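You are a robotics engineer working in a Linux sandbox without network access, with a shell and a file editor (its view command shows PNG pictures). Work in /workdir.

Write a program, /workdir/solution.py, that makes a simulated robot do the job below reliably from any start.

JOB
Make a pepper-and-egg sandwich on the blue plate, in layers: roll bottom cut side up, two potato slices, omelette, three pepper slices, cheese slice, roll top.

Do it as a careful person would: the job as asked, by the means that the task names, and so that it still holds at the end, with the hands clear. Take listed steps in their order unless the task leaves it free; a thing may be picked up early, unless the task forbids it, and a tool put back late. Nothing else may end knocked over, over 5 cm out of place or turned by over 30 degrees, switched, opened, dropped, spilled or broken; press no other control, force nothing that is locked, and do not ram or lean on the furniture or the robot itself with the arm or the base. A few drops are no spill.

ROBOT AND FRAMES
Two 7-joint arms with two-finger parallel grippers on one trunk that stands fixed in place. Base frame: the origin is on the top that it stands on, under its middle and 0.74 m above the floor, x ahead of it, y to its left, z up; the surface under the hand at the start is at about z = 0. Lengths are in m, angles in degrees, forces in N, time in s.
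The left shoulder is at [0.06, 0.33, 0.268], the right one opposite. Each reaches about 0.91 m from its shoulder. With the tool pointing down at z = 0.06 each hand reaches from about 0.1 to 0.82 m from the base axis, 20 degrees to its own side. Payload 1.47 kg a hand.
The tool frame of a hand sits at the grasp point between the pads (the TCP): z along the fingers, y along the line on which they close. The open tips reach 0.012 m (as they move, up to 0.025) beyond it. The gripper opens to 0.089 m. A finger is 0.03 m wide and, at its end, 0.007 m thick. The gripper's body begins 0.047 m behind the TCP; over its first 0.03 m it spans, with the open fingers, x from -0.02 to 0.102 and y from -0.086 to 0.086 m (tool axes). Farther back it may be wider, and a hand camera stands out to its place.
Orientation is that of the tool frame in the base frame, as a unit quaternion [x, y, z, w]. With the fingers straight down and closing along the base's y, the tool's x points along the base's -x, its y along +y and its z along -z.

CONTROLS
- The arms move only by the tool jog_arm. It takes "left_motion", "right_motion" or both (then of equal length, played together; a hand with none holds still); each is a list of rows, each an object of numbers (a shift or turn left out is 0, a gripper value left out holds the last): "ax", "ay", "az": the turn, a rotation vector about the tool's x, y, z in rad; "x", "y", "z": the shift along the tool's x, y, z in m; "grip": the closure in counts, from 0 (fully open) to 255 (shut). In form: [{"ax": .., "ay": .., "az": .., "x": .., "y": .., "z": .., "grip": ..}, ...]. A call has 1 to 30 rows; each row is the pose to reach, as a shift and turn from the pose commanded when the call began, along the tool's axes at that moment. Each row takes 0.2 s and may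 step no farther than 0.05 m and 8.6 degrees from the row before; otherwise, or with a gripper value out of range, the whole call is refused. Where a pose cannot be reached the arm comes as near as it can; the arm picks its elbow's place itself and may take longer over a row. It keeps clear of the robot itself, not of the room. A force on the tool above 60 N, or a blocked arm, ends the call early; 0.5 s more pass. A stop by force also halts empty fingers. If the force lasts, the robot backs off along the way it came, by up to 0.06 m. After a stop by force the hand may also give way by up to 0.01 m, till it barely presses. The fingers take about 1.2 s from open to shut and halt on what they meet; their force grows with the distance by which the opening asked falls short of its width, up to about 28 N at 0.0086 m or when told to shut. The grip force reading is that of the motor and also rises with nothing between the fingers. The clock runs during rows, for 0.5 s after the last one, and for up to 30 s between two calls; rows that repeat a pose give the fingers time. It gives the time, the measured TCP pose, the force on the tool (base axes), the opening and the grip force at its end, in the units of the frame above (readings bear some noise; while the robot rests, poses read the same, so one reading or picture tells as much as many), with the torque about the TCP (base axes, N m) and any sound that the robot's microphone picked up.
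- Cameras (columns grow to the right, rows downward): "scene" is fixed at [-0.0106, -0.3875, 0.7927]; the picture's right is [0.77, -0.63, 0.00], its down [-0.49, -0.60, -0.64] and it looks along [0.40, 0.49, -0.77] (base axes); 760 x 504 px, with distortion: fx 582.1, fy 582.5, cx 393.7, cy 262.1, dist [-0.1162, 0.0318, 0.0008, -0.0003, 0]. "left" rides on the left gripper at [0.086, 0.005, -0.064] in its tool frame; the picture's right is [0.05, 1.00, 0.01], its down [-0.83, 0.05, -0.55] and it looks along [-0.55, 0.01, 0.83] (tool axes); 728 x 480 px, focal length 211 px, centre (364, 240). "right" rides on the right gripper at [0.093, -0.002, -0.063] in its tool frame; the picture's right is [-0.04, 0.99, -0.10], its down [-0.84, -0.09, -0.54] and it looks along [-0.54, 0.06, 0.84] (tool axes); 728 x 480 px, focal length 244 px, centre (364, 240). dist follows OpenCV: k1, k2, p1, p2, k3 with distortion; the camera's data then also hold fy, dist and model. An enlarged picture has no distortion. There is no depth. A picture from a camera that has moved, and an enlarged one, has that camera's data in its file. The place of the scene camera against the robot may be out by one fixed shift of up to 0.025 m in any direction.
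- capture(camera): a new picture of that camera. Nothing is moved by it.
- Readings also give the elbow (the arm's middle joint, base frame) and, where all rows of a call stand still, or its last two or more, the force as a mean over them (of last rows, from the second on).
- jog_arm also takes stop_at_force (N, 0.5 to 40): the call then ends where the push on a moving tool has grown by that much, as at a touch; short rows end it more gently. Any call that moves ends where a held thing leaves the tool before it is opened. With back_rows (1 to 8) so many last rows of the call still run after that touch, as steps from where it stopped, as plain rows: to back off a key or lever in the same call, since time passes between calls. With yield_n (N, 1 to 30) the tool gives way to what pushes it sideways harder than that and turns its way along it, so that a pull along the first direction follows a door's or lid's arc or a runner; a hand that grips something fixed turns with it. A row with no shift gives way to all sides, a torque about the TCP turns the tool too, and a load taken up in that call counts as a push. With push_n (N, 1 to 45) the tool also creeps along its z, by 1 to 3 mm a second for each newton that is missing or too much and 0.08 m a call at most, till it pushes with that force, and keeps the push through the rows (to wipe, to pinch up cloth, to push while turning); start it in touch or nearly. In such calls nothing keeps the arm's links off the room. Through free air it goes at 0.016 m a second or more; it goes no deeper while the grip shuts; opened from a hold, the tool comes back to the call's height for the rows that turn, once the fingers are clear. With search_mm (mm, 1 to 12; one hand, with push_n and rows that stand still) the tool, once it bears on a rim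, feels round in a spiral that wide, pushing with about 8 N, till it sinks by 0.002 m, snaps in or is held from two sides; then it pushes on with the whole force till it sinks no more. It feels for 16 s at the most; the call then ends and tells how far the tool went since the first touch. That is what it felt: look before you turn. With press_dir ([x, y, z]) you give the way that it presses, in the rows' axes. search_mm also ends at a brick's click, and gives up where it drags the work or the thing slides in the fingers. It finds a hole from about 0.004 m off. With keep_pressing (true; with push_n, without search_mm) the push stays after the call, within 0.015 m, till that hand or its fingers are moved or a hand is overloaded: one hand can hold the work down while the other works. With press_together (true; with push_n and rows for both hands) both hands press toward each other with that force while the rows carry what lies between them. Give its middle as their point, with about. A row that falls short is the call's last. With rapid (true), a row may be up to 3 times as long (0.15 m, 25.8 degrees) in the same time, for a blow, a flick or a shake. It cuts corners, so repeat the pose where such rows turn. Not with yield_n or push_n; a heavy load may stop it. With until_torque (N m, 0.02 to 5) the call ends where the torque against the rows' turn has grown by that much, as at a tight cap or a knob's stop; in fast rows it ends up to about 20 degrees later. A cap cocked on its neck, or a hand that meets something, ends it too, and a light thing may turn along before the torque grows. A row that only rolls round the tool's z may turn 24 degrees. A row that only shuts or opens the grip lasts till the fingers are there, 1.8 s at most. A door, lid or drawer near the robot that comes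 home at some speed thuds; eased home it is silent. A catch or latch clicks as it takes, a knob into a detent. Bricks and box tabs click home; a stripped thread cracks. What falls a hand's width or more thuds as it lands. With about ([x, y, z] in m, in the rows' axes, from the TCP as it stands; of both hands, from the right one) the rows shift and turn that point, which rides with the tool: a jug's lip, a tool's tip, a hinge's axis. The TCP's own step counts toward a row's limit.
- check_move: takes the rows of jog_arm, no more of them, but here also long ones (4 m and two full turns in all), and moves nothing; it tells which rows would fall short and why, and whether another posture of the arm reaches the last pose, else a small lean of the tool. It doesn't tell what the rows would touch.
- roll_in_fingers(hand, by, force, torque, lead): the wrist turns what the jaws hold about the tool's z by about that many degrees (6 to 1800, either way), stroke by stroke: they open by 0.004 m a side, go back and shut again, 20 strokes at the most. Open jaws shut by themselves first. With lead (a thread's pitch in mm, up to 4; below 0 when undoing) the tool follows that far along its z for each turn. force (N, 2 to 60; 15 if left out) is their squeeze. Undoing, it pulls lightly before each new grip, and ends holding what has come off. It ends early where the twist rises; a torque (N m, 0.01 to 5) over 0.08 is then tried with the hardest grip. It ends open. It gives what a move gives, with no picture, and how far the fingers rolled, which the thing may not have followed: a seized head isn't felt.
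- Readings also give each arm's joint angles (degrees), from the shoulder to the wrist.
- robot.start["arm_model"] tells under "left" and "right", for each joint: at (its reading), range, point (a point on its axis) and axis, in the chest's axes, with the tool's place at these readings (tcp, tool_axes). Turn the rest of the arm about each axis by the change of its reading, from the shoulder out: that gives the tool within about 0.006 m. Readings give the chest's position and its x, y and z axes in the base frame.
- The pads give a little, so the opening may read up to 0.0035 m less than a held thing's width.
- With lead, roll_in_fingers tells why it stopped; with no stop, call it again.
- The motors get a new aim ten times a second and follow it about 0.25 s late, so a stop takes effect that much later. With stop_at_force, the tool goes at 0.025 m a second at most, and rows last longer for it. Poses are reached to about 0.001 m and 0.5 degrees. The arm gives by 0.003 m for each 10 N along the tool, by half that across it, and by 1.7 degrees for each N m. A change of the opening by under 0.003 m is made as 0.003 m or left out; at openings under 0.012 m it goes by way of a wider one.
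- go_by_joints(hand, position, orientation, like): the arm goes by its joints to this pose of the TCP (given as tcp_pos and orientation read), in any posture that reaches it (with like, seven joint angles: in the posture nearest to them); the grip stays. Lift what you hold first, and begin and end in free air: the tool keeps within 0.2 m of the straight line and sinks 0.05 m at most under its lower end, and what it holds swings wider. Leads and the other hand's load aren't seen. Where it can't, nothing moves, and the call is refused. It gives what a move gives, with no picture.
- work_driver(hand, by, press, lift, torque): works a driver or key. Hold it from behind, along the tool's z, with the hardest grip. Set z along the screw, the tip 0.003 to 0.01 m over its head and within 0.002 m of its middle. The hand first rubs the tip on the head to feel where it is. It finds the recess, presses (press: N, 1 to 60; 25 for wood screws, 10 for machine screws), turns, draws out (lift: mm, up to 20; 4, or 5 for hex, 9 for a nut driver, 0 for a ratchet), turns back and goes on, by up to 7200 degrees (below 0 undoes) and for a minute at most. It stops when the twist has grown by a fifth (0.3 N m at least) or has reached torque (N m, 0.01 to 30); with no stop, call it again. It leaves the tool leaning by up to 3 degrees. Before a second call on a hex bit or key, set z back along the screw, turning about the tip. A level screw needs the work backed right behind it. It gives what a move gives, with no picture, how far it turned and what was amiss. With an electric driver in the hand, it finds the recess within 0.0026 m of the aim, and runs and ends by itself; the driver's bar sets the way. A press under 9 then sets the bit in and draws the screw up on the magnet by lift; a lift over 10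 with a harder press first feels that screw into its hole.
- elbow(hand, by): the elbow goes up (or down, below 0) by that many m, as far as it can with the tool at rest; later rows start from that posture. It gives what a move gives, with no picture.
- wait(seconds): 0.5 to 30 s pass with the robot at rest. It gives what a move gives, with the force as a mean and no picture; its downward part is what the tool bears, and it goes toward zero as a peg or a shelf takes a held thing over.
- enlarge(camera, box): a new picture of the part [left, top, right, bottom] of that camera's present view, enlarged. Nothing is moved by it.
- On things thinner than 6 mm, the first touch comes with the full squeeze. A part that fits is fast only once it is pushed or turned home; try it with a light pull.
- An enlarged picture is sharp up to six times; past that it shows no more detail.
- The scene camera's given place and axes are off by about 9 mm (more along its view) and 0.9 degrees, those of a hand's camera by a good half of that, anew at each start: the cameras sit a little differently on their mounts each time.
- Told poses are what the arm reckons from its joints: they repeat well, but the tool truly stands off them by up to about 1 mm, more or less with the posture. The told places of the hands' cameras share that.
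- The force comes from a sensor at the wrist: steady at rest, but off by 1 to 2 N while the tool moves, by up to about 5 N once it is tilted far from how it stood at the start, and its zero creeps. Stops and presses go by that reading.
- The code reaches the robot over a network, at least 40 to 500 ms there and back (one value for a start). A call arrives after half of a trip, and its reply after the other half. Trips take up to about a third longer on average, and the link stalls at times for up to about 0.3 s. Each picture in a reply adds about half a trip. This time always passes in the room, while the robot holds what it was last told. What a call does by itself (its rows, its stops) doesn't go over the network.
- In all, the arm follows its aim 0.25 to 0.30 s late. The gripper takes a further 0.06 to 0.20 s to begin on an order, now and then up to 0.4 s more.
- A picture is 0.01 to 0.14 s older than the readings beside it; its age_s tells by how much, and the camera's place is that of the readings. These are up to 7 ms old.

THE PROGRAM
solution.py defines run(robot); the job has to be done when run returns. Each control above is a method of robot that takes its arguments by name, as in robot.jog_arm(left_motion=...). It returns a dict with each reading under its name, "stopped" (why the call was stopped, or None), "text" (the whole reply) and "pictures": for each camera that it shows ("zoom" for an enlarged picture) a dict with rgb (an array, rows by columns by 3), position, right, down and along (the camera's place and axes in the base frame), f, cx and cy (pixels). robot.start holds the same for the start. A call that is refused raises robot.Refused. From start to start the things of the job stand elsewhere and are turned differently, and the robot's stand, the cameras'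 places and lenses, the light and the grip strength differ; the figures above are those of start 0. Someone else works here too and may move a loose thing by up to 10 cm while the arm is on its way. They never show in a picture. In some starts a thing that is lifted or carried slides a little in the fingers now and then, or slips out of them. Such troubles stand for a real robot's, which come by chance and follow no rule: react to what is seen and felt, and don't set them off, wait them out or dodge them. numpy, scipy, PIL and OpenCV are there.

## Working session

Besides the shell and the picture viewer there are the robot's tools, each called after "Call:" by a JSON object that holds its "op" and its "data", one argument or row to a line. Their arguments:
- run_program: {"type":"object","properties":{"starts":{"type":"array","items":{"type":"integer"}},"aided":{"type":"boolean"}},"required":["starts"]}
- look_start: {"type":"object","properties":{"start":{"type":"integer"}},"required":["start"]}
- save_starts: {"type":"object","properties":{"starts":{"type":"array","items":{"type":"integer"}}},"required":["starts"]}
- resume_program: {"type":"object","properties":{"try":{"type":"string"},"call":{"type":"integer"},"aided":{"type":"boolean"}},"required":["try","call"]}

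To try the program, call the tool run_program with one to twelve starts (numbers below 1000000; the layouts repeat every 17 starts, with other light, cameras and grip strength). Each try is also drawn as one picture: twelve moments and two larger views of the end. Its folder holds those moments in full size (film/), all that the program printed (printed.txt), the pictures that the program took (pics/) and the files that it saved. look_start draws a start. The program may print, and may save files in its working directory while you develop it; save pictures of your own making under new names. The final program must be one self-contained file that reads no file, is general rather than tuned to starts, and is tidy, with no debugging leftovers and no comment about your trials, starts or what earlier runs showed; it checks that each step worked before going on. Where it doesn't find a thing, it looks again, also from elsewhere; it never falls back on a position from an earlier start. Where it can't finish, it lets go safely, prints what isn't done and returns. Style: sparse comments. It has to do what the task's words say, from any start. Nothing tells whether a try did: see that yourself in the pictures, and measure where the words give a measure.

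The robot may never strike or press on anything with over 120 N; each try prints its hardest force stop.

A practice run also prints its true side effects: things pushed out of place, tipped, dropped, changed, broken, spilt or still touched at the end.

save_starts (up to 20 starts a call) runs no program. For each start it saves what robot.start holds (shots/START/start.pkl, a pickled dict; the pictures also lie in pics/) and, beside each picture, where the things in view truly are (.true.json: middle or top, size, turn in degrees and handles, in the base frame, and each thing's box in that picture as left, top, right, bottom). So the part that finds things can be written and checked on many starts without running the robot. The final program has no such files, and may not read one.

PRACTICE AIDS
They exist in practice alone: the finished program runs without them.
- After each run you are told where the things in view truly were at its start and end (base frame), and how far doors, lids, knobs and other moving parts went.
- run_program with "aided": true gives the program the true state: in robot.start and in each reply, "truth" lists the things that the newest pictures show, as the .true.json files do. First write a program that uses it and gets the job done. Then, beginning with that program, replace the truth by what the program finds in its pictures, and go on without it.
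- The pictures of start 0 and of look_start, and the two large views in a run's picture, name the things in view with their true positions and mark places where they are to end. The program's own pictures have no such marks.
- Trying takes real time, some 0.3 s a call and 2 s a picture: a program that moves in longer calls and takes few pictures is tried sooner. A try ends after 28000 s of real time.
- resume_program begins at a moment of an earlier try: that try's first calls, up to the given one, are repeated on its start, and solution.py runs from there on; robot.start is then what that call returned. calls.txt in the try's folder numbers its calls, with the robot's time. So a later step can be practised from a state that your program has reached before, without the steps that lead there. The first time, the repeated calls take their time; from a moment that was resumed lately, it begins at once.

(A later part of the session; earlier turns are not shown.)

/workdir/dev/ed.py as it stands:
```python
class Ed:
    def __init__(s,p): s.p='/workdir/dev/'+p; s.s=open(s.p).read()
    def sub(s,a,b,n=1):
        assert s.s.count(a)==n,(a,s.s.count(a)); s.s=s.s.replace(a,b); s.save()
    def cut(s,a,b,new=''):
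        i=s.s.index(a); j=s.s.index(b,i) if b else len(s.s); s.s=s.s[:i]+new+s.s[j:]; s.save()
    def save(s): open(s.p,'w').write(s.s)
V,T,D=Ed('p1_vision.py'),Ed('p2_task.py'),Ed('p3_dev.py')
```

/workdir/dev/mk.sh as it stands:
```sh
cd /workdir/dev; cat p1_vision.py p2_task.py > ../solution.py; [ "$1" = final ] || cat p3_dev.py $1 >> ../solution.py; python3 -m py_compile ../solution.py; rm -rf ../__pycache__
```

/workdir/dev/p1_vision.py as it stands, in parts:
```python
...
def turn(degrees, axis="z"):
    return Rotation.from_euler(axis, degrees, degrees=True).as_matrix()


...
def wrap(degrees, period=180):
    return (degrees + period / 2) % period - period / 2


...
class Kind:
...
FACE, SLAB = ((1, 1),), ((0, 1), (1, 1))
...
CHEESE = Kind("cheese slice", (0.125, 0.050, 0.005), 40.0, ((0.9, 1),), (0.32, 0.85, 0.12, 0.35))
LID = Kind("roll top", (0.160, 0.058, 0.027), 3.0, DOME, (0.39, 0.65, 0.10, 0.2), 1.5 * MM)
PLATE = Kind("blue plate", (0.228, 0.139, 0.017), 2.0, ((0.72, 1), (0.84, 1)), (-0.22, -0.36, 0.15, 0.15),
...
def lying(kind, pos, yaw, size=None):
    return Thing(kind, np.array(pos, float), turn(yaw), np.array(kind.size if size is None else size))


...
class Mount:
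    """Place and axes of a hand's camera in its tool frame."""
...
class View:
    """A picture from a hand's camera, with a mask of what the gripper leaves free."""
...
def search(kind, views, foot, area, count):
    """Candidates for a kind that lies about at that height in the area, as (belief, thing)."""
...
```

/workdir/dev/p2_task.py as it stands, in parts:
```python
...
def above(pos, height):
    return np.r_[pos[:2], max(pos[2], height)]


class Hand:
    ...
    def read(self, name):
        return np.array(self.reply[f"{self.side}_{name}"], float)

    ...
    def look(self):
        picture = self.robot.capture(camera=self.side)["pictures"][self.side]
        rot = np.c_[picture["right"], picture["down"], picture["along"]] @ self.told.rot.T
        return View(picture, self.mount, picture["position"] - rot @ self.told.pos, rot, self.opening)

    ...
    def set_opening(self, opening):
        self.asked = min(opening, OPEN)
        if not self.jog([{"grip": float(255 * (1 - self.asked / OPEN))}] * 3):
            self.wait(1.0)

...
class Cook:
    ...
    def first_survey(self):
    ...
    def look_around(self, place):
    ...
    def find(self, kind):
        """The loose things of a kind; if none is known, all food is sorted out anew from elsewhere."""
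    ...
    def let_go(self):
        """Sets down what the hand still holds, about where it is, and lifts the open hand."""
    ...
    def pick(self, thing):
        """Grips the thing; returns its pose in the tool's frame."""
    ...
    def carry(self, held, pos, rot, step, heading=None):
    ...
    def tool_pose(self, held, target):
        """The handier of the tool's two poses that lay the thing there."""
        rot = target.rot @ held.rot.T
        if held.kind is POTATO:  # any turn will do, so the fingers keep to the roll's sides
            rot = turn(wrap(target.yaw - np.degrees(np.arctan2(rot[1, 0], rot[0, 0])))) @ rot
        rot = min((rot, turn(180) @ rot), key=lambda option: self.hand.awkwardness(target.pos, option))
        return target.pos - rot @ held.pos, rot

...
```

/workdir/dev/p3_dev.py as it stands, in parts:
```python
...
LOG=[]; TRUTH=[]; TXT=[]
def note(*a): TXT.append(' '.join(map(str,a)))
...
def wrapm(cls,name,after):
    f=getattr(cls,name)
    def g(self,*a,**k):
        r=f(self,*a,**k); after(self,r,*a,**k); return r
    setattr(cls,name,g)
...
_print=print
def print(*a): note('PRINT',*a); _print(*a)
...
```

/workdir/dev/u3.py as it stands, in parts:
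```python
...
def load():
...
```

```bash
cd /workdir; cat > dev/x21.py <<'E'


# cheese set against the block
PARTS=((CHEESE,0),)
EV=[]
wrapm(Cook,'nudge',lambda s,r,*a:(note('  NUDGED'),EV.append('N')))
def true(name):
    for e in LOG[::-1]:
        for u in e['truth']:
            if u['name']==name: return u
def _run(robot):
    rng=np.random.default_rng(int(abs(robot.start['left_tcp_pos'][0])*1e4))
    cook=Cook(robot); cook.first_survey(); b0=None
    for n in range(4):
        held=None; EV.clear(); note('TEST',n)
        for k in range(8):
            try:
                held=cook.pick(cook.find(CHEESE)[0]); h=cook.hand
                cook.carry(held,above(h.pos,0.11),None,0.015); h.look(); break
            except Setback as e:
                held=None; note('PRINT',e); EV.append(str(e).split()[-1]); cook.let_go()
                if b0: EV.append(str(round(1000*np.linalg.norm(np.subtract(true('cheddar block')['centre'],b0['centre'])))))
            except NotSeen: EV.append('NOTSEEN'); break
        b=true('cheddar block')
        if b0: _print(n,'tilt',c0['tilt'],'z',round((c0['centre'][2]-cook.board)*1000),' '.join(EV),'OK' if held else 'FAIL','block',round(1000*np.linalg.norm(np.subtract(b['centre'],b0['centre']))),'mm',round(wrap(b['yaw']-b0['yaw'])),'deg tilt',b['tilt'])
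        if held is None or n==3 or b['tilt']>4: break
        R=turn(b['yaw']); side=rng.choice([-1,1])
        p=np.array(b['centre'])+R@[rng.uniform(-.02,.02),side*rng.uniform(.022,.042),0]; p[2]=b['foot_top_z'][1]+rng.uniform(.008,.025)
        pos,rot=cook.tool_pose(held,lying(CHEESE,p,b['yaw']+rng.uniform(-15,15),held.size))
        try:
            cook.carry(held,above(pos,.11),rot,.03); cook.carry(held,pos,rot,.015)
        except Setback as e: _print('setup',e)
        h.set_opening(.06); cook.let_go(); cook.look_around(p)
        b0,c0=true('cheddar block'),true('cheese slice')
        cook.tried.clear(); cook.deeper=0; cook.slipped=False
    raise SystemExit
E
bash dev/mk.sh x21.py
```

```text
(no output)
```

Call:
{"op": "run_program", "data": {
  "starts": [714016,714009,714004,714005,714007,714010],
  "aided": true
}}

```text
start 714016: the program ran to its end; ended at 502 s after 284 calls; force stops 0; side effects: sub wedge tipped; sub cheese is still touched; picture: runs/092_start714016/film.png
truly, at the start (base frame, m): roll bottom middle [0.55, 0.145, 0.01], turned 51.0 degrees; potato slice middle [0.336, -0.313, 0.015], turned 149.0 degrees; potato slice middle [0.411, -0.296, 0.015], turned -28.0 degrees; omelette middle [0.264, -0.225, 0.016], turned -98.0 degrees; roasted pepper slice middle [0.349, -0.164, 0.013], turned 68.0 degrees; roasted pepper slice middle [0.382, -0.189, 0.013], turned 47.0 degrees; roasted pepper slice middle [0.438, -0.199, 0.013], turned -150.0 degrees; cheese slice middle [0.3, 0.245, 0.033], turned -104.0 degrees; roll top middle [0.4, 0.252, 0.019], turned -84.0 degrees; blue oval plate middle [0.341, 0.025, 0.014], turned -92.0 degrees; cheddar block middle [0.296, 0.247, 0.018], turned 84.0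 degrees; beech cutting board middle [0.362, -0.008, 0.0], turned -96.0 degrees; black griddle middle [0.334, -0.233, 0.011], turned 84.0 degrees
truly, at the end (base frame, m): roll bottom middle [0.55, 0.145, 0.01], turned 51.0 degrees; potato slice middle [0.336, -0.313, 0.015], turned 149.0 degrees; potato slice middle [0.411, -0.296, 0.015], turned -28.0 degrees; omelette middle [0.264, -0.225, 0.016], turned -98.0 degrees; roasted pepper slice middle [0.349, -0.164, 0.013], turned 68.0 degrees; roasted pepper slice middle [0.382, -0.189, 0.013], turned 47.0 degrees; roasted pepper slice middle [0.438, -0.199, 0.013], turned -150.0 degrees; cheese slice middle [0.29, 0.233, 0.091], turned -95.0 degrees; roll top middle [0.405, 0.251, 0.019], turned -85.0 degrees; blue oval plate middle [0.341, 0.025, 0.014], turned -92.0 degrees; cheddar block middle [0.212, 0.254, 0.011], turned 84.0 degrees; beech cutting board middle [0.362, -0.008, 0.0], turned -96.0 degrees
1 tilt 0 z 4 way 14 N way 47 N way 47 N way 47 OK block 47 mm 2 deg tilt 0
2 tilt 0 z 4 seen 37 fingers 37 OK block 37 mm -2 deg tilt 90

start 714009: the program ran to its end; ended at 818 s after 485 calls; force stops 1, the hardest at 60 N; side effects: sub cheese is still touched; picture: runs/092_start714009/film.png
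truly, at the start (base frame, m): roll bottom middle [0.574, 0.147, 0.013], turned -176.0 degrees; potato slice middle [0.363, -0.298, 0.019], turned -179.0 degrees; potato slice middle [0.44, -0.31, 0.019], turned -26.0 degrees; omelette middle [0.298, -0.248, 0.021], turned -98.0 degrees; roasted pepper slice middle [0.367, -0.201, 0.018], turned -54.0 degrees; roasted pepper slice middle [0.414, -0.192, 0.018], turned -79.0 degrees; roasted pepper slice middle [0.46, -0.199, 0.018], turned 125.0 degrees; cheese slice middle [0.3, 0.225, 0.038], turned -174.0 degrees; roll top middle [0.55, 0.281, 0.022], turned -11.0 degrees; blue oval plate middle [0.357, -0.006, 0.018], turned -105.0 degrees; black griddle middle [0.364, -0.255, 0.016], turned 84.0 degrees; cheddar block middle [0.3, 0.231, 0.022], turned -173.0 degrees; beech cutting board middle [0.376, -0.019, 0.004], turned -94.0 degrees
truly, at the end (base frame, m): roll bottom middle [0.574, 0.147, 0.013], turned -176.0 degrees; potato slice middle [0.363, -0.298, 0.019], turned -179.0 degrees; potato slice middle [0.44, -0.31, 0.019], turned -26.0 degrees; roasted pepper slice middle [0.367, -0.201, 0.018], turned -54.0 degrees; roasted pepper slice middle [0.414, -0.192, 0.018], turned -79.0 degrees; roasted pepper slice middle [0.46, -0.199, 0.018], turned 125.0 degrees; cheese slice middle [0.312, 0.143, 0.09], turned -170.0 degrees; roll top middle [0.55, 0.281, 0.022], turned -11.0 degrees; blue oval plate middle [0.357, -0.006, 0.018], turned -105.0 degrees; cheddar block middle [0.305, 0.204, 0.022], turned -170.0 degrees; beech cutting board middle [0.376, -0.019, 0.004], turned -94.0 degrees; napkin middle [0.157, -0.539, 0.015], its own corners [[0.205, -0.511, -0.001], [0.252, -0.587, -0.001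], [0.153, -0.607, -0.001], [0.078, -0.412, -0.001]], 33% lying open; black griddle middle [0.364, -0.255, 0.016], turned 84.0 degrees
1 tilt 33 z 15 way 1 way 1 N way 4 caught 1 N way 11 OK block 20 mm 1 deg tilt 0
2 tilt 0 z 2 way 8 fingers 21 OK block 21 mm 2 deg tilt 0
3 tilt 0 z 2  OK block 14 mm 0 deg tilt 0

start 714004: the program ran to its end; ended at 415 s after 210 calls; force stops 0; side effects: sub cheese is still touched; picture: runs/092_start714004/film.png
truly, at the start (base frame, m): roll bottom middle [0.531, 0.015, 0.007], turned 113.0 degrees; potato slice middle [0.413, -0.276, 0.012], turned 68.0 degrees; potato slice middle [0.427, -0.2, 0.012], turned -121.0 degrees; omelette middle [0.343, -0.354, 0.014], turned -168.0 degrees; roasted pepper slice middle [0.287, -0.29, 0.011], turned -15.0 degrees; roasted pepper slice middle [0.284, -0.24, 0.011], turned 180.0 degrees; roasted pepper slice middle [0.294, -0.191, 0.011], turned 168.0 degrees; cheese slice middle [0.297, 0.199, 0.029], turned -174.0 degrees; roll top middle [0.465, 0.294, 0.016], turned -10.0 degrees; blue oval plate middle [0.322, -0.023, 0.011], turned -76.0 degrees; black griddle middle [0.363, -0.284, 0.009], turned -177.0 degrees; cheddar block middle [0.294, 0.194, 0.014], turned 161.0 degrees; beech cutting board middle [0.366, -0.052, -0.004], turned -93.0 degrees
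truly, at the end (base frame, m): roll bottom middle [0.532, 0.015, 0.007], turned 113.0 degrees; potato slice middle [0.413, -0.276, 0.012], turned 68.0 degrees; potato slice middle [0.427, -0.2, 0.012], turned -121.0 degrees; omelette middle [0.343, -0.354, 0.014], turned -168.0 degrees; cheese slice middle [0.273, 0.158, 0.089], turned 158.0 degrees; roll top middle [0.465, 0.294, 0.016], turned -10.0 degrees; blue oval plate middle [0.322, -0.023, 0.011], turned -76.0 degrees; cheddar block middle [0.303, 0.212, 0.014], turned 157.0 degrees; beech cutting board middle [0.366, -0.052, -0.004], turned -93.0 degrees; napkin middle [0.089, -0.592, 0.007], its own corners [[0.14, -0.568, -0.009], [0.181, -0.648, -0.009], [0.08, -0.66, -0.009], [0.02, -0.46, -0.009]], 33% lying open; black griddle middle [0.363, -0.284, 0.009], turned -177.0 degrees
1 tilt 0 z 4  OK block 19 mm 2 deg tilt 0
setup the cheese slice slipped out of the fingers
2 tilt 0 z 4  OK block 18 mm -5 deg tilt 0
3 tilt 0 z 4 N way 14 OK block 21 mm -1 deg tilt 0

start 714005: the program ran to its end; ended at 377 s after 174 calls; force stops 0; side effects: sub cheese is still touched; picture: runs/092_start714005/film.png
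truly, at the start (base frame, m): roll bottom middle [0.523, 0.082, 0.006], turned 148.0 degrees; potato slice middle [0.319, -0.36, 0.011], turned -24.0 degrees; potato slice middle [0.406, -0.358, 0.011], turned 11.0 degrees; omelette middle [0.252, -0.319, 0.013], turned -92.0 degrees; roasted pepper slice middle [0.313, -0.282, 0.01], turned -111.0 degrees; roasted pepper slice middle [0.358, -0.269, 0.01], turned 58.0 degrees; roasted pepper slice middle [0.433, -0.26, 0.01], turned -79.0 degrees; cheese slice middle [0.272, 0.159, 0.027], turned -65.0 degrees; roll top middle [0.408, 0.25, 0.015], turned 67.0 degrees; blue oval plate middle [0.311, -0.05, 0.01], turned -105.0 degrees; black griddle middle [0.315, -0.308, 0.008], turned 88.0 degrees; cheddar block middle [0.277, 0.157, 0.013], turned 117.0 degrees; beech cutting board middle [0.334, -0.083, -0.004], turned -92.0 degrees
truly, at the end (base frame, m): roll bottom middle [0.523, 0.082, 0.006], turned 148.0 degrees; potato slice middle [0.319, -0.36, 0.011], turned -24.0 degrees; potato slice middle [0.406, -0.358, 0.011], turned 11.0 degrees; omelette middle [0.252, -0.319, 0.013], turned -92.0 degrees; roasted pepper slice middle [0.313, -0.282, 0.01], turned -111.0 degrees; roasted pepper slice middle [0.358, -0.269, 0.01], turned 58.0 degrees; roasted pepper slice middle [0.433, -0.26, 0.01], turned -79.0 degrees; cheese slice middle [0.286, 0.175, 0.09], turned -62.0 degrees; roll top middle [0.413, 0.255, 0.015], turned 72.0 degrees; blue oval plate middle [0.311, -0.05, 0.01], turned -105.0 degrees; cheddar block middle [0.235, 0.135, 0.013], turned 122.0 degrees; beech cutting board middle [0.334, -0.083, -0.004], turned -92.0 degrees; napkin middle [0.203, -0.637, 0.008], its own corners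 [[0.247, -0.603, -0.009], [0.305, -0.672, -0.009], [0.209, -0.706, -0.009], [0.107, -0.523, -0.009]], 33% lying open; black griddle middle [0.315, -0.308, 0.008], turned 88.0 degrees
1 tilt 0 z 3  OK block 18 mm 4 deg tilt 0
2 tilt 0 z 3 N way 47 OK block 47 mm -3 deg tilt 0
3 tilt 0 z 3  OK block 17 mm 4 deg tilt 0

start 714007: the program ran to its end; ended at 333 s after 160 calls; force stops 0; side effects: sub cheese is still touched; picture: runs/092_start714007/film.png
truly, at the start (base frame, m): roll bottom middle [0.554, 0.22, 0.008], turned -176.0 degrees; potato slice middle [0.357, -0.324, 0.014], turned 73.0 degrees; potato slice middle [0.434, -0.3, 0.014], turned 60.0 degrees; omelette middle [0.288, -0.255, 0.016], turned -92.0 degrees; roasted pepper slice middle [0.351, -0.206, 0.013], turned 64.0 degrees; roasted pepper slice middle [0.395, -0.206, 0.013], turned -102.0 degrees; roasted pepper slice middle [0.451, -0.208, 0.013], turned 99.0 degrees; cheese slice middle [0.275, 0.248, 0.031], turned 82.0 degrees; roll top middle [0.522, 0.026, 0.015], turned 135.0 degrees; blue oval plate middle [0.339, -0.008, 0.013], turned -89.0 degrees; black griddle middle [0.35, -0.255, 0.011], turned 90.0 degrees; cheddar block middle [0.276, 0.246, 0.016], turned 73.0 degrees; beech cutting board middle [0.355, -0.023, -0.002], turned -92.0 degrees
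truly, at the end (base frame, m): roll bottom middle [0.554, 0.22, 0.008], turned -176.0 degrees; potato slice middle [0.357, -0.324, 0.014], turned 73.0 degrees; potato slice middle [0.434, -0.3, 0.014], turned 60.0 degrees; omelette middle [0.288, -0.255, 0.016], turned -92.0 degrees; roasted pepper slice middle [0.351, -0.206, 0.013], turned 64.0 degrees; roasted pepper slice middle [0.395, -0.206, 0.013], turned -102.0 degrees; roasted pepper slice middle [0.451, -0.208, 0.013], turned 99.0 degrees; cheese slice middle [0.354, 0.233, 0.089], turned 78.0 degrees; roll top middle [0.522, 0.026, 0.015], turned 135.0 degrees; blue oval plate middle [0.339, -0.008, 0.013], turned -89.0 degrees; cheddar block middle [0.289, 0.24, 0.016], turned 78.0 degrees; beech cutting board middle [0.355, -0.023, -0.002], turned -92.0 degrees; napkin middle [0.172, -0.559, 0.01], its own corners [[0.219, -0.528, -0.007], [0.271, -0.601, -0.007], [0.173, -0.628, -0.007], [0.084, -0.439, -0.007]], 33% lying open; black griddle middle [0.35, -0.255, 0.011], turned 90.0 degrees
1 tilt 0 z 3  OK block 17 mm 0 deg tilt 0
2 tilt 0 z 3  OK block 15 mm 1 deg tilt 0
3 tilt 0 z 3  OK block 18 mm 4 deg tilt 0

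start 714010: the program ran to its end; ended at 268 s after 149 calls; force stops 0; side effects: sub cheese is still touched; picture: runs/092_start714010/film.png
truly, at the start (base frame, m): roll bottom middle [0.49, 0.315, 0.011], turned 37.0 degrees; potato slice middle [0.441, -0.333, 0.013], turned -48.0 degrees; potato slice middle [0.51, -0.335, 0.013], turned -142.0 degrees; omelette middle [0.352, -0.291, 0.015], turned 119.0 degrees; roasted pepper slice middle [0.39, -0.217, 0.011], turned -117.0 degrees; roasted pepper slice middle [0.451, -0.228, 0.011], turned -94.0 degrees; roasted pepper slice middle [0.51, -0.233, 0.011], turned -50.0 degrees; cheese slice middle [0.29, 0.18, 0.029], turned 0.0 degrees; roll top middle [0.227, -0.001, 0.013], turned 102.0 degrees; blue oval plate middle [0.374, -0.043, 0.011], turned -71.0 degrees; black griddle middle [0.421, -0.277, 0.01], turned 101.0 degrees; beech cutting board middle [0.394, -0.045, -0.003], turned -85.0 degrees; cheddar block middle [0.29, 0.183, 0.015], turned 160.0 degrees
truly, at the end (base frame, m): roll bottom middle [0.49, 0.315, 0.011], turned 37.0 degrees; potato slice middle [0.441, -0.333, 0.013], turned -48.0 degrees; potato slice middle [0.51, -0.335, 0.013], turned -142.0 degrees; omelette middle [0.352, -0.291, 0.015], turned 119.0 degrees; roasted pepper slice middle [0.39, -0.217, 0.011], turned -117.0 degrees; roasted pepper slice middle [0.451, -0.228, 0.011], turned -94.0 degrees; roasted pepper slice middle [0.51, -0.233, 0.011], turned -50.0 degrees; cheese slice middle [0.274, 0.107, 0.089], turned 155.0 degrees; roll top middle [0.227, -0.001, 0.013], turned 102.0 degrees; blue oval plate middle [0.374, -0.043, 0.011], turned -71.0 degrees; cheddar block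 middle [0.286, 0.171, 0.015], turned 166.0 degrees; beech cutting board middle [0.394, -0.045, -0.003], turned -85.0 degrees; napkin middle [0.23, -0.624, 0.008], its own corners [[0.275, -0.591, -0.008], [0.331, -0.661, -0.008], [0.235, -0.692, -0.008], [0.137, -0.508, -0.008]], 33% lying open; black griddle middle [0.421, -0.277, 0.01], turned 101.0 degrees
1 tilt 0 z 1  OK block 14 mm -3 deg tilt 0
2 tilt 0 z 1  OK block 14 mm 3 deg tilt 0
3 tilt 0 z 1  OK block 16 mm 6 deg tilt 0
```

```bash
cd /workdir; grep -v "^    b.* \(potato\|pepper\|omelette\|griddle\|roll bottom\|blue plate\|roll top\)" runs/092_start714009/notes.txt | sed -n '/TEST 1/,/TEST 3/p' | cut -c1-190; echo; grep -v "^    b.* \(potato\|pepper\|omelette\|griddle\|roll bottom\|blue plate\)" runs/092_start714005/notes.txt | sed -n '/TEST 2/,/TEST 3/p' | cut -c1-190
```

```text
TEST 1
update [14, 15, 16, 17, 18, 19, 20, 21]
    b0.84  cheese slice [302.2 267.8 25.8] y7 t31 s[125.3 48.5] ERR [-0.8 -0.2 0.8] y0 t-2
GRIP left (0, 0) merit 12.0 gaps 14.0 lean -0
  #22 confirm b0.89 v1.0 d[0.3 0.8 0.3] cheese slice [302.4 268.7 25.6] y7 t31 s[125.6 49.8] ERR [-0.6 0.7 0.6] y0 t-2
  feel True left [0.3 3.1 5.2] t231.4 [301.4 282.3 48.6] w24.8/25.0 g0.0 Fz-0.1
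  feel True left [0.0 1.7 3.2] t236.4 [301.2 280.4 45.7] w62.9/62.5 g0.1 Fz0.7
update [23, 24, 25]
    b0.92  cheese slice [303.0 268.0 24.4] y7 t32 s[126.0 49.5] ERR [0.0 -0.0 -0.6] y0 t-0
PRINT the cheese slice has something in the fingers' way
GRIP left (0, 0) merit 9.5 gaps 14.0 lean -0
  #26 confirm b0.88 v1.0 d[-0.8 -0.2 0.2] cheese slice [302.3 267.9 24.7] y7 t32 s[126.5 50.4] ERR [-0.7 -0.1 -0.3] y0 t-0
  feel True left [0.0 3.7 5.7] t281.1 [301.0 282.3 48.0] w25.2/25.0 g0.0 Fz0.0
  feel True left [0.1 2.5 4.1] t285.9 [301.1 280.9 46.1] w63.3/63.5 g0.0 Fz0.6
update [27, 28, 29]
    b0.55  cheese slice [308.3 232.2 20.6] y7 t43 s[116.3 47.8] ERR [5.3 -35.8 -4.4] y0 t11
PRINT the cheese slice has something in the fingers' way
GRIP left (0, -0.009) merit 9.3 gaps 7.0 lean -0
  #30 confirm b0.45 v1.0 d[-0.3 1.4 -0.1] cheese slice [307.8 233.3 21.5] y8 t43 s[115.4 47.6] ERR [4.8 -34.7 -3.5] y1 t11
  feel True left [0.6 -6.6 6.8] t332.5 [319.4 213.9 43.3] w25.2/25.0 g0.8 Fz2.2
  feel True left [1.4 -7.3 7.4] t337.4 [320.4 211.4 45.9] w55.1/54.8 g0.0 Fz3.3
  free_side 1 t339.4 [320.4 211.3 46.1] w55.1/54.8 g0.1 Fz3.3
  feel True left [0.6 -5.7 0.8] t340.8 [319.9 214.7 47.4] w54.8/54.8 g0.1 Fz2.8
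  feel True left [0.3 -0.5 3.3] t341.8 [320.2 214.2 46.7] w54.8/54.8 g0.0 Fz3.1
  feel False left [0.1 -0.9 1.3] t343.0 [319.2 222.0 47.0] w55.1/54.8 g0.0 Fz4.9
  NUDGED
update [31, 32, 33]
PRINT the cheese slice has something in the fingers' way
update [34, 35, 36, 37, 38, 39, 40, 41]
    b0.83  cheese slice [301.9 273.6 25.2] y8 t30 s[125.5 48.7] ERR [-1.1 0.6 0.2] y-0 t-1
GRIP left (0, 0.009) merit 9.3 gaps 7.0 lean -0
  #42 confirm b0.88 v1.0 d[0.2 0.5 0.3] cheese slice [302.1 274.2 25.1] y8 t30 s[126.1 49.9] ERR [-0.9 1.2 0.1] y0 t-1
  feel True left [0.3 2.7 5.7] t460.1 [291.9 285.9 48.7] w24.8/25.0 g0.1 Fz0.2
  feel True left [0.3 1.0 2.7] t465.0 [292.0 283.8 45.0] w55.5/55.7 g0.0 Fz1.0
  #43 confirm b0.83 v0.9 d[-0.3 -0.2 0.5] cheese slice [301.8 273.9 25.0] y8 t30 s[126.8 50.2] ERR [-1.2 0.9 0.0] y0 t-1
    close t467.7 [291.8 284.1 47.0] w45.9/46.1 g0.3 Fz0.4
    settled t468.8 [291.7 284.1 47.0] w45.9/46.1 g0.0 Fz0.5
    close t475.5 [291.9 284.3 47.4] w42.9/42.6 g0.1 Fz1.4
    settled t476.6 [291.9 284.3 47.4] w42.9/42.6 g0.0 Fz1.8
  pinch 46.1 False t481.9 [291.8 284.2 47.4] w42.9/42.6 g0.1 Fz1.8 left [ -7 -20  -1 174  52  39 -45]
update [44, 45, 46]
    b0.82  cheese slice [302.9 273.8 11.2] y8 t0 s[126.7 50.1] ERR [-0.1 0.8 -0.8] y0 t0
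PRINT the cheese slice was not caught
GRIP left (0, -0.009) merit 6.8 gaps 14.0 lean -0
  #47 confirm b0.83 v1.0 d[-0.5 0.2 0.2] cheese slice [302.4 273.9 11.3] y8 t0 s[128.0 50.3] ERR [-0.6 0.9 -0.7] y-0 t0
  feel True left [0.5 -0.3 20.0] t521.6 [311.8 274.8 52.0] w25.2/25.0 g0.1 Fz0.7
  feel True left [0.8 -0.5 10.0] t526.8 [312.1 274.6 54.8] w64.0/64.1 g0.1 Fz0.6
  free_side -1 t528.8 [311.6 274.8 54.9] w64.0/64.1 g0.1 Fz1.2
  feel False left [0.3 0.6 -0.4] t530.6 [309.9 291.2 55.0] w64.0/64.1 g0.1 Fz0.5
  feel False left [0.1 0.0 0.9] t531.8 [310.0 291.2 51.9] w64.0/64.1 g0.0 Fz0.6
  feel False left [-0.7 -0.0 -0.4] t533.4 [307.8 303.1 50.5] w64.0/64.1 g0.1 Fz0.4
  NUDGED
update [48, 49, 50]
    b0.86  cheese slice [302.8 273.8 11.0] y8 t0 s[126.8 50.4] ERR [-0.2 0.8 -1.0] y-0 t0
PRINT the cheese slice has something in the fingers' way
GRIP right (0, 0.009) merit 6.8 gaps 14.0 lean -0
  #51 confirm b0.86 v1.0 d[0.9 -0.5 0.1] cheese slice [303.8 273.5 11.2] y8 t0 s[127.5 50.8] ERR [0.8 0.5 -0.8] y0 t0
  feel True left [0.5 0.5 7.6] t584.3 [295.4 272.7 39.5] w24.8/25.0 g0.2 Fz0.6
  feel False left [-0.8 -0.2 -0.3] t589.2 [294.1 272.0 31.9] w64.8/64.4 g0.0 Fz0.2
  #52 confirm b0.80 v1.0 d[-0.1 0.2 0.1] cheese slice [303.7 273.7 11.9] y8 t0 s[126.9 50.6] ERR [0.7 0.7 -0.1] y0 t0
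    close t591.1 [294.2 272.2 32.2] w50.0/47.4 g3.9 Fz0.7
    settled t592.1 [294.2 272.2 32.2] w50.0/47.4 g3.9 Fz0.7
  pinch 47.4 True t592.1 [294.2 272.2 32.2] w50.0/47.4 g3.9 Fz0.7 right [ 60  48  12  80 -11  53  67]
    settled t594.2 [294.4 272.3 33.1] w50.0/47.4 g3.7 Fz-0.5
  carry [0.7 0.1 0.8] t596.8 [295.1 272.4 110.8] w50.0/47.4 g4.3 Fz-0.4
  carry [0.2 -0.1 0.7] t598.4 [281.0 242.2 110.7] w50.0/47.4 g4.4 Fz-0.5
  carry [-0.8 -0.0 -0.9] t600.2 [280.0 242.3 65.1] w50.0/47.4 g4.6 Fz-0.5
update [54, 55, 56]
    b0.80  cheese slice [291.5 250.6 10.9] y9 t0 s[126.4 50.1] ERR [1.5 0.6 -1.1] y1 t0
TEST 2
GRIP right (0, 0) merit 12.0 gaps 14.0 lean -0
  #57 confirm b0.78 v1.0 d[-1.3 -0.2 0.4] cheese slice [290.2 250.2 11.3] y8 t0 s[127.3 51.2] ERR [0.2 0.2 -0.7] y0 t0
  feel True left [0.3 0.2 21.1] t643.1 [290.5 250.5 53.1] w25.5/25.0 g0.0 Fz2.6
  STOP stopped in row 1 (right hand): the force on the tool passed its limit at 60 t645.4 [289.9 250.1 57.9] w52.5/64.1 g0.6 Fz0.2
  feel True left [-0.1 1.1 4.5] t649.2 [290.1 251.4 50.3] w51.1/64.1 g0.1 Fz0.0
update [58, 59, 60]
    b0.82  cheese slice [291.7 250.2 10.9] y8 t0 s[126.4 51.0] ERR [1.7 -0.8 -1.1] y0 t0
PRINT the cheese slice has something in the fingers' way
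GRIP right (0, 0) merit 9.5 gaps 14.0 lean -0
  #61 confirm b0.85 v1.0 d[-1.6 0.5 0.2] cheese slice [290.1 250.5 11.1] y8 t0 s[127.4 51.0] ERR [0.1 -0.5 -0.9] y0 t0
  feel True left [0.1 0.2 8.1] t687.9 [290.2 250.7 39.9] w24.8/25.0 g0.0 Fz0.6
  feel False left [-0.3 0.7 0.1] t692.9 [289.8 251.2 32.7] w64.8/65.0 g0.1 Fz-0.1
  #62 confirm b0.78 v1.0 d[0.4 0.3 0.1] cheese slice [290.4 250.8 12.3] y8 t0 s[127.1 50.9] ERR [0.4 -0.2 0.3] y0 t0
    close t694.7 [289.8 251.4 32.9] w50.0/47.8 g4.6 Fz0.7
    settled t695.8 [289.8 251.3 32.9] w50.0/47.8 g4.9 Fz0.7
  pinch 47.8 True t695.8 [289.8 251.3 32.9] w50.0/47.8 g4.9 Fz0.7 right [ 82  45 -17  87  16  50  51]
    settled t697.9 [289.7 250.7 34.0] w50.0/47.8 g4.3 Fz-0.4
  STOP stopped in row 7 (right hand): the held thing left the tool; the commanded  t699.7 [289.7 250.5 95.2] w47.7/47.8 g0.1 Fz-0.4
    settled t700.7 [289.7 250.5 95.2] w47.7/47.8 g0.0 Fz-0.5
update [63, 64, 65]
    b0.85  cheese slice [291.3 250.3 10.6] y9 t0 s[126.6 50.8] ERR [1.3 -0.7 -1.4] y-0 t0
PRINT the cheese slice slipped out of the fingers
GRIP right (0, -0.009) merit 9.3 gaps 7.0 lean -0
  #66 confirm b0.90 v1.0 d[0.6 -0.4 0.2] cheese slice [292.0 250.0 10.8] y9 t0 s[128.6 50.9] ERR [2.0 -1.0 -1.2] y-0 t0
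  feel True left [0.0 0.1 8.0] t746.6 [300.8 251.5 39.5] w25.2/25.0 g0.2 Fz0.6
  feel False left [0.2 0.2 0.3] t751.4 [301.0 251.6 32.5] w58.5/57.8 g0.1 Fz-0.5
  #67 confirm b0.84 v0.9 d[-0.7 -0.0 0.1] cheese slice [291.3 249.9 11.9] y9 t0 s[127.8 50.7] ERR [1.3 -1.1 -0.1] y-0 t0
    close t753.2 [300.9 251.7 32.7] w50.0/47.7 g5.1 Fz0.4
    settled t754.2 [300.9 251.6 32.7] w50.0/47.7 g5.5 Fz0.5
  pinch 47.7 True t754.2 [300.9 251.6 32.7] w50.0/47.7 g5.5 Fz0.5 right [  59   45   12   86  -11   50 -115]
    settled t756.3 [300.7 251.1 34.0] w50.0/47.7 g4.6 Fz-0.4
  carry [0.3 0.1 0.2] t758.7 [301.0 251.2 110.2] w50.0/47.7 g5.5 Fz-0.6
  carry [-0.3 -0.4 0.1] t760.9 [328.4 157.0 110.1] w50.0/47.7 g5.2 Fz-0.7
  carry [-0.1 0.3 -0.4] t762.5 [328.6 157.7 77.0] w50.0/47.7 g5.4 Fz-0.4
  #69 is_gone b0.95 v1.0 d[-0.4 -1.5 0.3] blue plate [359.3 -7.0 18.8] y75 t1 s[228.4 140.9] ERR [2.3 -1.0 0.8] y0 t1
update [69, 70, 71]
    b0.82  cheese slice [314.5 141.8 11.0] y10 t0 s[126.3 50.4] ERR [1.5 -1.2 -1.0] y0 t0
TEST 3

TEST 2
GRIP left (0, 0) merit -34.7 gaps 9.5 lean -0
  #20 confirm b0.89 v1.0 d[0.2 0.0 -0.0] cheese slice [340.0 186.6 4.2] y119 t0 s[124.6 49.8] ERR [-0.0 0.6 0.2] y-0 t0
  feel True left [0.7 -0.6 7.2] t240.3 [338.7 184.9 32.1] w24.8/25.0 g0.4 Fz0.5
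  feel True left [0.1 0.1 6.3] t245.8 [338.1 185.6 31.2] w59.5/59.6 g0.0 Fz0.1
  feel False left [0.3 -0.3 -0.4] t247.8 [326.3 178.6 31.3] w59.5/59.6 g0.1 Fz0.5
  feel False left [-0.6 -0.5 0.8] t249.5 [325.7 178.1 28.1] w59.5/59.6 g0.1 Fz0.5
  feel False left [0.5 0.6 0.5] t251.5 [315.7 172.9 27.6] w60.0/59.6 g1.1 Fz2.6
  NUDGED
  feel True left [-0.2 0.4 26.9] t257.1 [315.2 173.2 28.1] w59.5/59.6 g0.0 Fz0.3
update [21, 22, 23]
    b0.30  roll top [408.9 249.7 15.9] y67 t1 s[158.5 57.7] ERR [-4.1 -5.3 0.9] y-5 t1
    b0.90  cheese slice [332.0 181.2 4.0] y119 t0 s[124.6 50.4] ERR [-0.0 0.2 -0.0] y-0 t0
PRINT the cheese slice has something in the fingers' way
GRIP left (0, -0.009) merit -8.3 gaps 9.5 lean -0
  #24 confirm b0.92 v1.0 d[-0.3 -0.1 0.0] cheese slice [332.2 181.0 4.0] y119 t0 s[125.8 50.1] ERR [0.2 0.0 0.0] y-0 t0
  feel True left [0.1 0.3 7.4] t293.1 [325.9 188.1 32.1] w24.8/25.0 g0.1 Fz1.2
  feel False left [-0.1 0.2 0.4] t299.2 [325.7 188.0 25.3] w60.0/59.9 g0.1 Fz0.4
  #25 confirm b0.85 v1.0 d[-0.5 0.1 -0.1] cheese slice [332.3 180.6 4.3] y119 t0 s[125.4 49.7] ERR [0.3 -0.4 0.3] y0 t0
    close t301.9 [325.7 187.9 25.4] w49.9/47.1 g8.0 Fz0.4
    settled t303.3 [325.7 187.9 25.4] w49.9/47.1 g8.0 Fz0.8
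    close t304.9 [325.7 187.9 25.4] w49.9/47.8 g7.7 Fz0.6
  pinch 47.1 True t304.9 [325.7 187.9 25.4] w49.9/47.8 g7.7 Fz0.6 left [ 12  -4  17 163   3  21 -35]
    settled t307.7 [326.0 187.9 26.4] w49.9/47.8 g8.1 Fz0.0
  carry [-1.1 -0.5 0.5] t310.7 [324.9 187.4 110.5] w49.9/47.8 g8.2 Fz0.3
  carry [0.6 1.3 -0.5] t313.2 [270.3 179.2 109.5] w49.9/47.8 g8.2 Fz0.4
  carry [-0.7 -0.5 -0.2] t315.3 [269.0 177.4 61.8] w49.9/47.8 g8.2 Fz0.4
  #29 is_gone b0.62 v1.0 d[4.1 -1.2 0.5] roll top [411.7 253.1 16.4] y71 t1 s[158.6 57.7] ERR [-1.3 -1.9 1.4] y-1 t1
update [27, 28, 29]
    b0.34  roll top [408.9 249.7 15.9] y67 t1 s[158.5 57.7] ERR [-4.1 -5.3 0.9] y-5 t1
    b0.88  cheese slice [285.5 175.3 4.7] y118 t0 s[124.1 49.9] ERR [0.5 0.3 0.7] y0 t0
TEST 3
```

```bash
cd /workdir; grep -v "^    b.* \(potato\|pepper\|omelette\|griddle\|roll bottom\|blue plate\|roll top\)" runs/092_start714016/notes.txt | sed -n '/TEST 1/,$p' | cut -c1-170; cat dev/v1.py
```

```text
TEST 1
GRIP left (0, 0.009) merit -8.4 gaps 9.5 lean -0
  #14 confirm b0.83 v1.0 d[-1.2 0.8 -0.0] cheese slice [337.6 242.0 9.2] y85 t0 s[123.1 48.9] ERR [-0.4 -3.0 1.2] y1 t0
  feel True left [0.6 -0.4 17.9] t154.3 [335.1 232.9 47.8] w24.9/25.0 g0.1 Fz0.1
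  feel True left [0.3 -0.2 3.2] t160.6 [334.9 233.1 44.0] w58.0/58.3 g0.1 Fz1.6
update [15, 16, 17]
    b0.84  cheese slice [338.3 243.6 5.5] y85 t0 s[124.8 51.7] ERR [0.3 -1.4 -2.5] y1 t0
PRINT the cheese slice has something in the fingers' way
GRIP left (0, 0) merit -35.6 gaps 9.5 lean -0
  #18 confirm b0.91 v1.0 d[1.4 0.1 -0.1] cheese slice [338.3 245.0 5.4] y85 t0 s[126.3 50.6] ERR [0.3 -0.0 -2.6] y1 t0
  feel True left [0.5 -0.4 9.2] t196.6 [336.6 244.8 35.3] w25.2/25.0 g0.2 Fz0.5
  feel True left [0.7 -0.5 9.7] t202.1 [336.8 244.7 37.7] w61.2/61.2 g0.2 Fz-0.1
  feel False left [-1.0 0.2 0.0] t203.8 [321.8 246.1 38.2] w60.9/61.2 g0.1 Fz0.1
  feel False left [0.4 -0.1 0.3] t205.2 [322.2 246.0 34.5] w61.2/61.2 g0.1 Fz-0.2
  feel False left [0.2 0.4 0.4] t206.9 [310.4 247.5 33.9] w61.2/61.2 g0.2 Fz-0.1
  NUDGED
update [19, 20, 21]
    b0.86  cheese slice [337.8 243.6 6.3] y85 t0 s[124.5 51.9] ERR [-0.2 -1.4 -1.7] y1 t0
PRINT the cheese slice has something in the fingers' way
GRIP left (0, 0) merit -37.3 gaps 6.0 lean -0
  #22 confirm b0.89 v1.0 d[1.1 -0.2 -0.1] cheese slice [338.1 244.7 6.1] y84 t0 s[125.4 50.7] ERR [0.1 -0.3 -1.9] y0 t0
  feel True left [-0.4 0.0 8.8] t241.5 [337.2 244.8 35.6] w24.4/25.0 g0.1 Fz0.5
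  feel True left [0.0 -0.1 8.6] t245.8 [337.6 244.7 36.8] w57.7/57.9 g0.0 Fz-0.1
  feel False left [0.3 -0.1 0.0] t247.5 [325.7 245.8 37.3] w57.7/57.9 g0.1 Fz-0.2
  feel False left [-0.2 0.2 0.8] t248.8 [325.5 246.0 34.1] w57.7/57.9 g0.1 Fz-0.2
  feel False left [-0.5 -0.2 -0.5] t250.5 [313.1 247.0 32.6] w57.7/57.9 g0.0 Fz-0.3
  NUDGED
update [23, 24, 25]
    b0.86  cheese slice [338.0 243.8 6.9] y84 t0 s[124.3 51.8] ERR [-0.0 -1.2 -1.1] y0 t0
PRINT the cheese slice has something in the fingers' way
GRIP left (0, -0.009) merit -36.8 gaps 6.0 lean -0
  #26 confirm b0.90 v1.0 d[1.0 -0.1 -0.2] cheese slice [338.2 244.7 6.7] y84 t0 s[124.9 50.6] ERR [0.2 -0.3 -1.3] y0 t0
  feel True left [0.8 0.1 7.9] t285.3 [339.3 253.9 35.3] w25.2/25.0 g0.0 Fz0.4
  feel True left [0.8 0.0 10.0] t290.5 [339.3 253.8 38.0] w58.0/57.8 g0.1 Fz0.1
  feel False left [0.1 0.5 0.2] t292.2 [327.2 255.6 38.7] w58.0/57.8 g0.1 Fz0.0
  feel False left [-1.1 -0.9 0.1] t293.5 [326.1 254.7 34.8] w58.0/57.8 g0.0 Fz0.1
  feel False left [0.3 0.2 -0.2] t295.2 [314.5 256.1 33.6] w58.0/57.8 g0.1 Fz0.0
  NUDGED
update [27, 28, 29]
    b0.85  cheese slice [338.2 243.8 7.1] y84 t0 s[124.2 52.0] ERR [0.2 -1.2 -0.9] y0 t0
PRINT the cheese slice has something in the fingers' way
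GRIP left (0, 0.009) merit -39.2 gaps 9.5 lean -0
  #30 confirm b0.89 v1.0 d[0.1 -0.0 -0.2] cheese slice [338.2 243.8 6.8] y84 t0 s[125.1 50.4] ERR [0.2 -1.2 -1.2] y0 t0
  feel True left [1.1 0.1 7.8] t329.9 [336.2 235.2 35.3] w24.9/25.0 g0.1 Fz0.5
  feel False left [-0.2 0.3 0.1] t335.0 [334.9 235.4 28.1] w62.1/61.5 g0.0 Fz0.0
  #31 confirm b0.85 v1.0 d[-0.8 -0.2 -0.5] cheese slice [338.4 243.0 7.1] y84 t0 s[125.2 49.9] ERR [0.4 -2.0 -0.9] y0 t0
    close t337.0 [335.0 235.4 28.3] w49.9/48.0 g4.7 Fz0.7
    settled t338.1 [335.0 235.4 28.3] w49.9/48.0 g4.3 Fz0.7
  pinch 48.0 True t338.1 [335.0 235.4 28.3] w49.9/48.0 g4.3 Fz0.7 left [ 16  -7   4 165   1  22 -77]
    settled t340.4 [334.7 235.5 28.9] w49.9/48.0 g4.5 Fz-0.2
  carry [0.1 -0.1 0.5] t343.1 [334.8 235.4 110.5] w49.9/48.0 g4.6 Fz-0.4
  carry [0.2 0.2 0.3] t345.0 [277.3 230.6 110.3] w49.6/48.0 g4.7 Fz-0.2
  carry [-0.4 -0.2 -0.2] t346.9 [276.7 230.2 65.7] w49.6/48.0 g4.4 Fz-0.2
update [33, 34, 35]
    b0.81  cheese slice [291.0 232.3 7.5] y84 t0 s[123.9 50.6] ERR [1.0 -1.7 -0.5] y-1 t0
TEST 2
GRIP right (0, 0) merit 12.0 gaps 14.0 lean -0
  #36 confirm b0.69 v1.0 d[2.0 0.1 -0.2] cheese slice [291.0 234.3 7.3] y85 t0 s[124.0 50.0] ERR [1.0 0.3 -0.7] y-0 t0
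  feel True left [-0.4 0.4 19.2] t393.4 [290.6 234.7 47.2] w24.9/25.0 g0.2 Fz1.7
  feel False left [-0.5 0.2 0.1] t398.5 [290.6 234.5 40.1] w64.7/64.6 g0.0 Fz-0.1
  #37 confirm b0.58 v1.0 d[21.6 -2.6 -0.4] cheese slice [295.7 255.5 19.1] y85 t0 s[124.4 49.0] ERR [5.7 21.5 11.1] y-0 t0
update [38, 39, 40]
    b0.86  cheese slice [290.8 232.5 5.9] y85 t0 s[124.8 51.5] ERR [0.8 -1.5 -2.1] y-0 t0
PRINT the cheese slice is no longer where it was seen
GRIP right (0, 0) merit 9.5 gaps 14.0 lean -0
  #41 confirm b0.80 v1.0 d[0.6 -0.8 -0.1] cheese slice [291.6 232.9 5.8] y85 t0 s[125.6 50.7] ERR [1.6 -1.1 -2.2] y-0 t0
  feel True left [-0.5 0.4 8.0] t434.8 [291.1 233.4 34.5] w25.2/25.0 g0.0 Fz0.4
  feel False left [-0.8 0.1 -0.5] t440.1 [290.8 233.1 26.7] w65.3/65.5 g0.0 Fz0.1
  #42 confirm b0.79 v1.0 d[0.1 0.0 -0.5] cheese slice [291.6 233.0 6.3] y85 t0 s[124.5 50.1] ERR [1.6 -1.0 -1.7] y-0 t0
    close t442.3 [291.2 233.3 27.4] w49.9/47.9 g3.7 Fz0.6
    settled t443.5 [291.2 233.3 27.4] w49.9/47.9 g3.5 Fz0.6
  pinch 47.9 True t443.5 [291.2 233.3 27.4] w49.9/47.9 g3.5 Fz0.6 right [ 72  41  -6  93   5  47 -20]
    settled t445.7 [291.1 233.3 28.0] w49.9/47.9 g3.2 Fz-0.3
  STOP stopped in row 7 (right hand): the held thing left the tool; the commanded  t447.5 [291.3 232.7 83.6] w48.4/47.9 g0.2 Fz0.1
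    settled t448.6 [291.3 232.7 83.5] w48.4/47.9 g0.0 Fz-0.1
update [43, 44, 45]
    b0.86  cheese slice [290.6 232.0 5.7] y85 t0 s[124.9 51.6] ERR [0.6 -2.0 -2.3] y0 t0
PRINT the cheese slice slipped out of the fingers
GRIP right (0, -0.009) merit 9.3 gaps 7.0 lean -0
  #46 confirm b0.78 v1.0 d[0.7 0.1 -0.1] cheese slice [290.6 232.7 5.6] y85 t0 s[126.0 50.6] ERR [0.6 -1.3 -2.4] y-0 t0
  feel True left [-0.1 0.5 8.2] t488.5 [291.3 242.2 34.5] w25.2/25.0 g0.1 Fz0.1
  feel False left [0.9 0.3 -0.3] t493.8 [292.3 242.0 26.9] w58.3/58.6 g0.1 Fz-0.1
  #47 confirm b0.77 v1.0 d[0.1 -0.2 -0.5] cheese slice [290.8 232.8 6.3] y85 t0 s[124.5 50.1] ERR [0.8 -1.2 -1.7] y0 t0
    close t495.7 [292.4 242.1 27.3] w49.6/47.9 g3.7 Fz0.9
    settled t496.9 [292.4 242.1 27.3] w49.6/47.9 g3.8 Fz0.9
  pinch 47.9 True t496.9 [292.4 242.1 27.3] w49.6/47.9 g3.8 Fz0.9 right [ 70  42  -2  90   3  48 -19]
    settled t499.1 [291.6 241.9 28.5] w49.6/47.9 g4.2 Fz-0.2
  carry [0.3 -0.1 0.5] t501.8 [291.9 241.8 110.5] w49.6/47.9 g3.8 Fz-0.3
import pickle,sys,cv2,numpy as np
run=sys.argv[1]; idx=[int(a) for a in sys.argv[2:]]
L=pickle.load(open(f'runs/{run}/log.pkl','rb'))
ims=[]
for i in idx:
    im=cv2.imdecode(L[i]['pic']['rgb'],1)[:,:,::-1].copy()
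    cv2.putText(im,f"{i} {L[i]['tag']}",(5,20),0,0.7,(255,255,255),2)
    ims.append(im)
while len(ims)%2: ims.append(ims[0]*0)
cv2.imwrite('dev/o.png',np.vstack([np.hstack(ims[k:k+2]) for k in range(0,len(ims),2)]))
```

```bash
cd /workdir/dev; python3 - <<'E'
from ed import *
V.sub('''LID = Kind("roll top"''','''BLOCK = Kind("cheddar block", (0.086, 0.035, 0.024), 20.0, SLAB, CHEESE.tint, vary=0.08)
LID = Kind("roll top"''')
E
cat > w1.py <<'E'
import pickle,glob,sys
exec(open('/workdir/dev/p1_vision.py').read())
def views_of(es):
    out=[]
    for e in es:
        p=dict(e['pic']); p['rgb']=cv2.imdecode(p['rgb'],1)
        out.append(View(p,Mount(*e['mount']),e['pos'],Rotation.from_quat(e['quat']).as_matrix(),e['w']))
    return out
def true(es,name):
    for e in es[::-1]:
        for u in e['truth']:
            if u['name']==name: return u
def groups(L):
    i=0
    while i<len(L):
        n={'survey':8,'look_around':3}.get(L[i]['tag'],1)
        if n>1: yield i,L[i:i+n]
        i+=n
if __name__=='__main__':
  for d in sorted(glob.glob('/workdir/runs/'+sys.argv[1])):
    L=pickle.load(open(d+'/log.pkl','rb'))
    for e in L[:8]: e['mount']=next((f['mount'] for f in L[8:] if f['side']==e['side']),e['mount'])
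    board=true(L,'blue oval plate')['foot_top_z'][0]
    for i,es in groups(L):
        vs=views_of(es); b,c=true(L[:i+len(es)],'cheddar block'),true(es,'cheese slice')
        if b is None: b=c
        area=[(m-.22,m+.22) for m in c['centre'][:2]]
        f=sorted(search(BLOCK,vs,board,area,7),key=lambda p:-p[0])
        good=[p for p in f if np.linalg.norm(p[1].pos-b['centre'])<.007][:1]; bad=[p for p in f if np.linalg.norm(p[1].pos-b['centre'])>=.007][:1]
        ch=sorted([*search(CHEESE,vs,board,area,7),*search(CHEESE,vs,board+.024,area,7)],key=lambda p:-p[0])[0]
        print(d[-2:],i,'ct',c['tilt'],'cz',round((c['centre'][2]-board)*1000),'|',*[f"{s:.2f} e{np.linalg.norm(t.pos-b['centre'])*1000:.0f}" for s,t in good+bad],'| cheese',f"{ch[0]:.2f} e{np.linalg.norm(ch[1].pos-c['centre'])*1000:.0f}")
E
time python3 w1.py '092*'
```

```text
04 0 ct 0 cz 27 | 0.32 e176 | cheese 0.70 e1
04 11 ct 0 cz 3 | 0.70 e3 0.41 e35 | cheese 0.77 e2
04 17 ct 0 cz 3 | 0.66 e3 0.37 e118 | cheese 0.79 e2
04 20 ct 0 cz 3 | 0.67 e2 0.35 e119 | cheese 0.78 e1
04 26 ct 0 cz 3 | 0.56 e3 0.40 e39 | cheese 0.79 e3
04 30 ct 0 cz 3 | 0.59 e2 0.34 e33 | cheese 0.86 e1
05 0 ct 0 cz 25 | 0.24 e131 | cheese 0.59 e1
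05 11 ct 0 cz 2 | 0.70 e1 0.38 e95 | cheese 0.85 e2
05 17 ct 0 cz 2 | 0.72 e2 0.42 e210 | cheese 0.83 e3
05 21 ct 0 cz 2 | 0.74 e1 0.52 e245 | cheese 0.89 e2
05 27 ct 0 cz 2 | 0.80 e2 0.47 e38 | cheese 0.88 e3
07 0 ct 0 cz 27 | 0.31 e23 | cheese 0.80 e2
07 11 ct 0 cz 3 | 0.72 e3 0.42 e48 | cheese 0.84 e2
07 17 ct 0 cz 3 | 0.70 e2 0.44 e84 | cheese 0.78 e2
07 23 ct 0 cz 3 | 0.72 e3 0.58 e188 | cheese 0.80 e1
09 0 ct 0 cz 28 | 0.48 e212 | cheese 0.88 e1
09 11 ct 33 cz 15 | 0.78 e1 0.49 e38 | cheese 0.92 e1
09 14 ct 33 cz 15 | 0.63 e3 0.43 e33 | cheese 0.84 e2
09 23 ct 32 cz 15 | 0.79 e2 0.54 e20 | cheese 0.56 e36
09 27 ct 32 cz 15 | 0.79 e3 0.58 e22 | cheese 0.56 e36
09 31 ct 31 cz 15 | 0.75 e3 0.56 e49 | cheese 0.53 e206
09 34 ct 31 cz 15 | 0.64 e3 0.44 e34 | cheese 0.83 e2
09 44 ct 0 cz 2 | 0.75 e2 0.50 e60 | cheese 0.82 e1
09 48 ct 0 cz 2 | 0.74 e1 0.44 e35 | cheese 0.86 e1
09 54 ct 0 cz 2 | 0.72 e2 0.52 e220 | cheese 0.81 e2
09 58 ct 0 cz 2 | 0.72 e2 0.48 e85 | cheese 0.82 e2
09 63 ct 0 cz 2 | 0.74 e2 0.47 e97 | cheese 0.85 e2
09 69 ct 0 cz 2 | 0.70 e2 0.35 e87 | cheese 0.82 e2
10 0 ct 0 cz 26 | 0.34 e19 | cheese 0.58 e0
10 11 ct 0 cz 2 | 0.78 e2 0.43 e156 | cheese 0.83 e1
10 17 ct 0 cz 2 | 0.79 e2 0.54 e41 | cheese 0.83 e2
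10 23 ct 0 cz 2 | 0.74 e1 0.59 e41 | cheese 0.79 e1
16 0 ct 0 cz 28 | 0.29 e58 | cheese 0.87 e2
16 11 ct 0 cz 3 | 0.82 e2 0.22 e113 | cheese 0.77 e2
16 15 ct 0 cz 3 | 0.82 e1 0.21 e127 | cheese 0.83 e2
16 19 ct 0 cz 3 | 0.88 e1 0.41 e161 | cheese 0.86 e2
16 23 ct 0 cz 3 | 0.88 e1 0.36 e45 | cheese 0.86 e2
16 27 ct 0 cz 3 | 0.88 e1 0.37 e162 | cheese 0.85 e1
16 33 ct 0 cz 3 | 0.85 e1 0.50 e36 | cheese 0.81 e2
16 38 ct 0 cz 3 | -0.15 e3 0.50 e34 | cheese 0.86 e3
16 43 ct 0 cz 3 | -0.17 e3 0.50 e34 | cheese 0.86 e3
real	0m53.001s
user	0m52.521s
sys	0m0.592s
```

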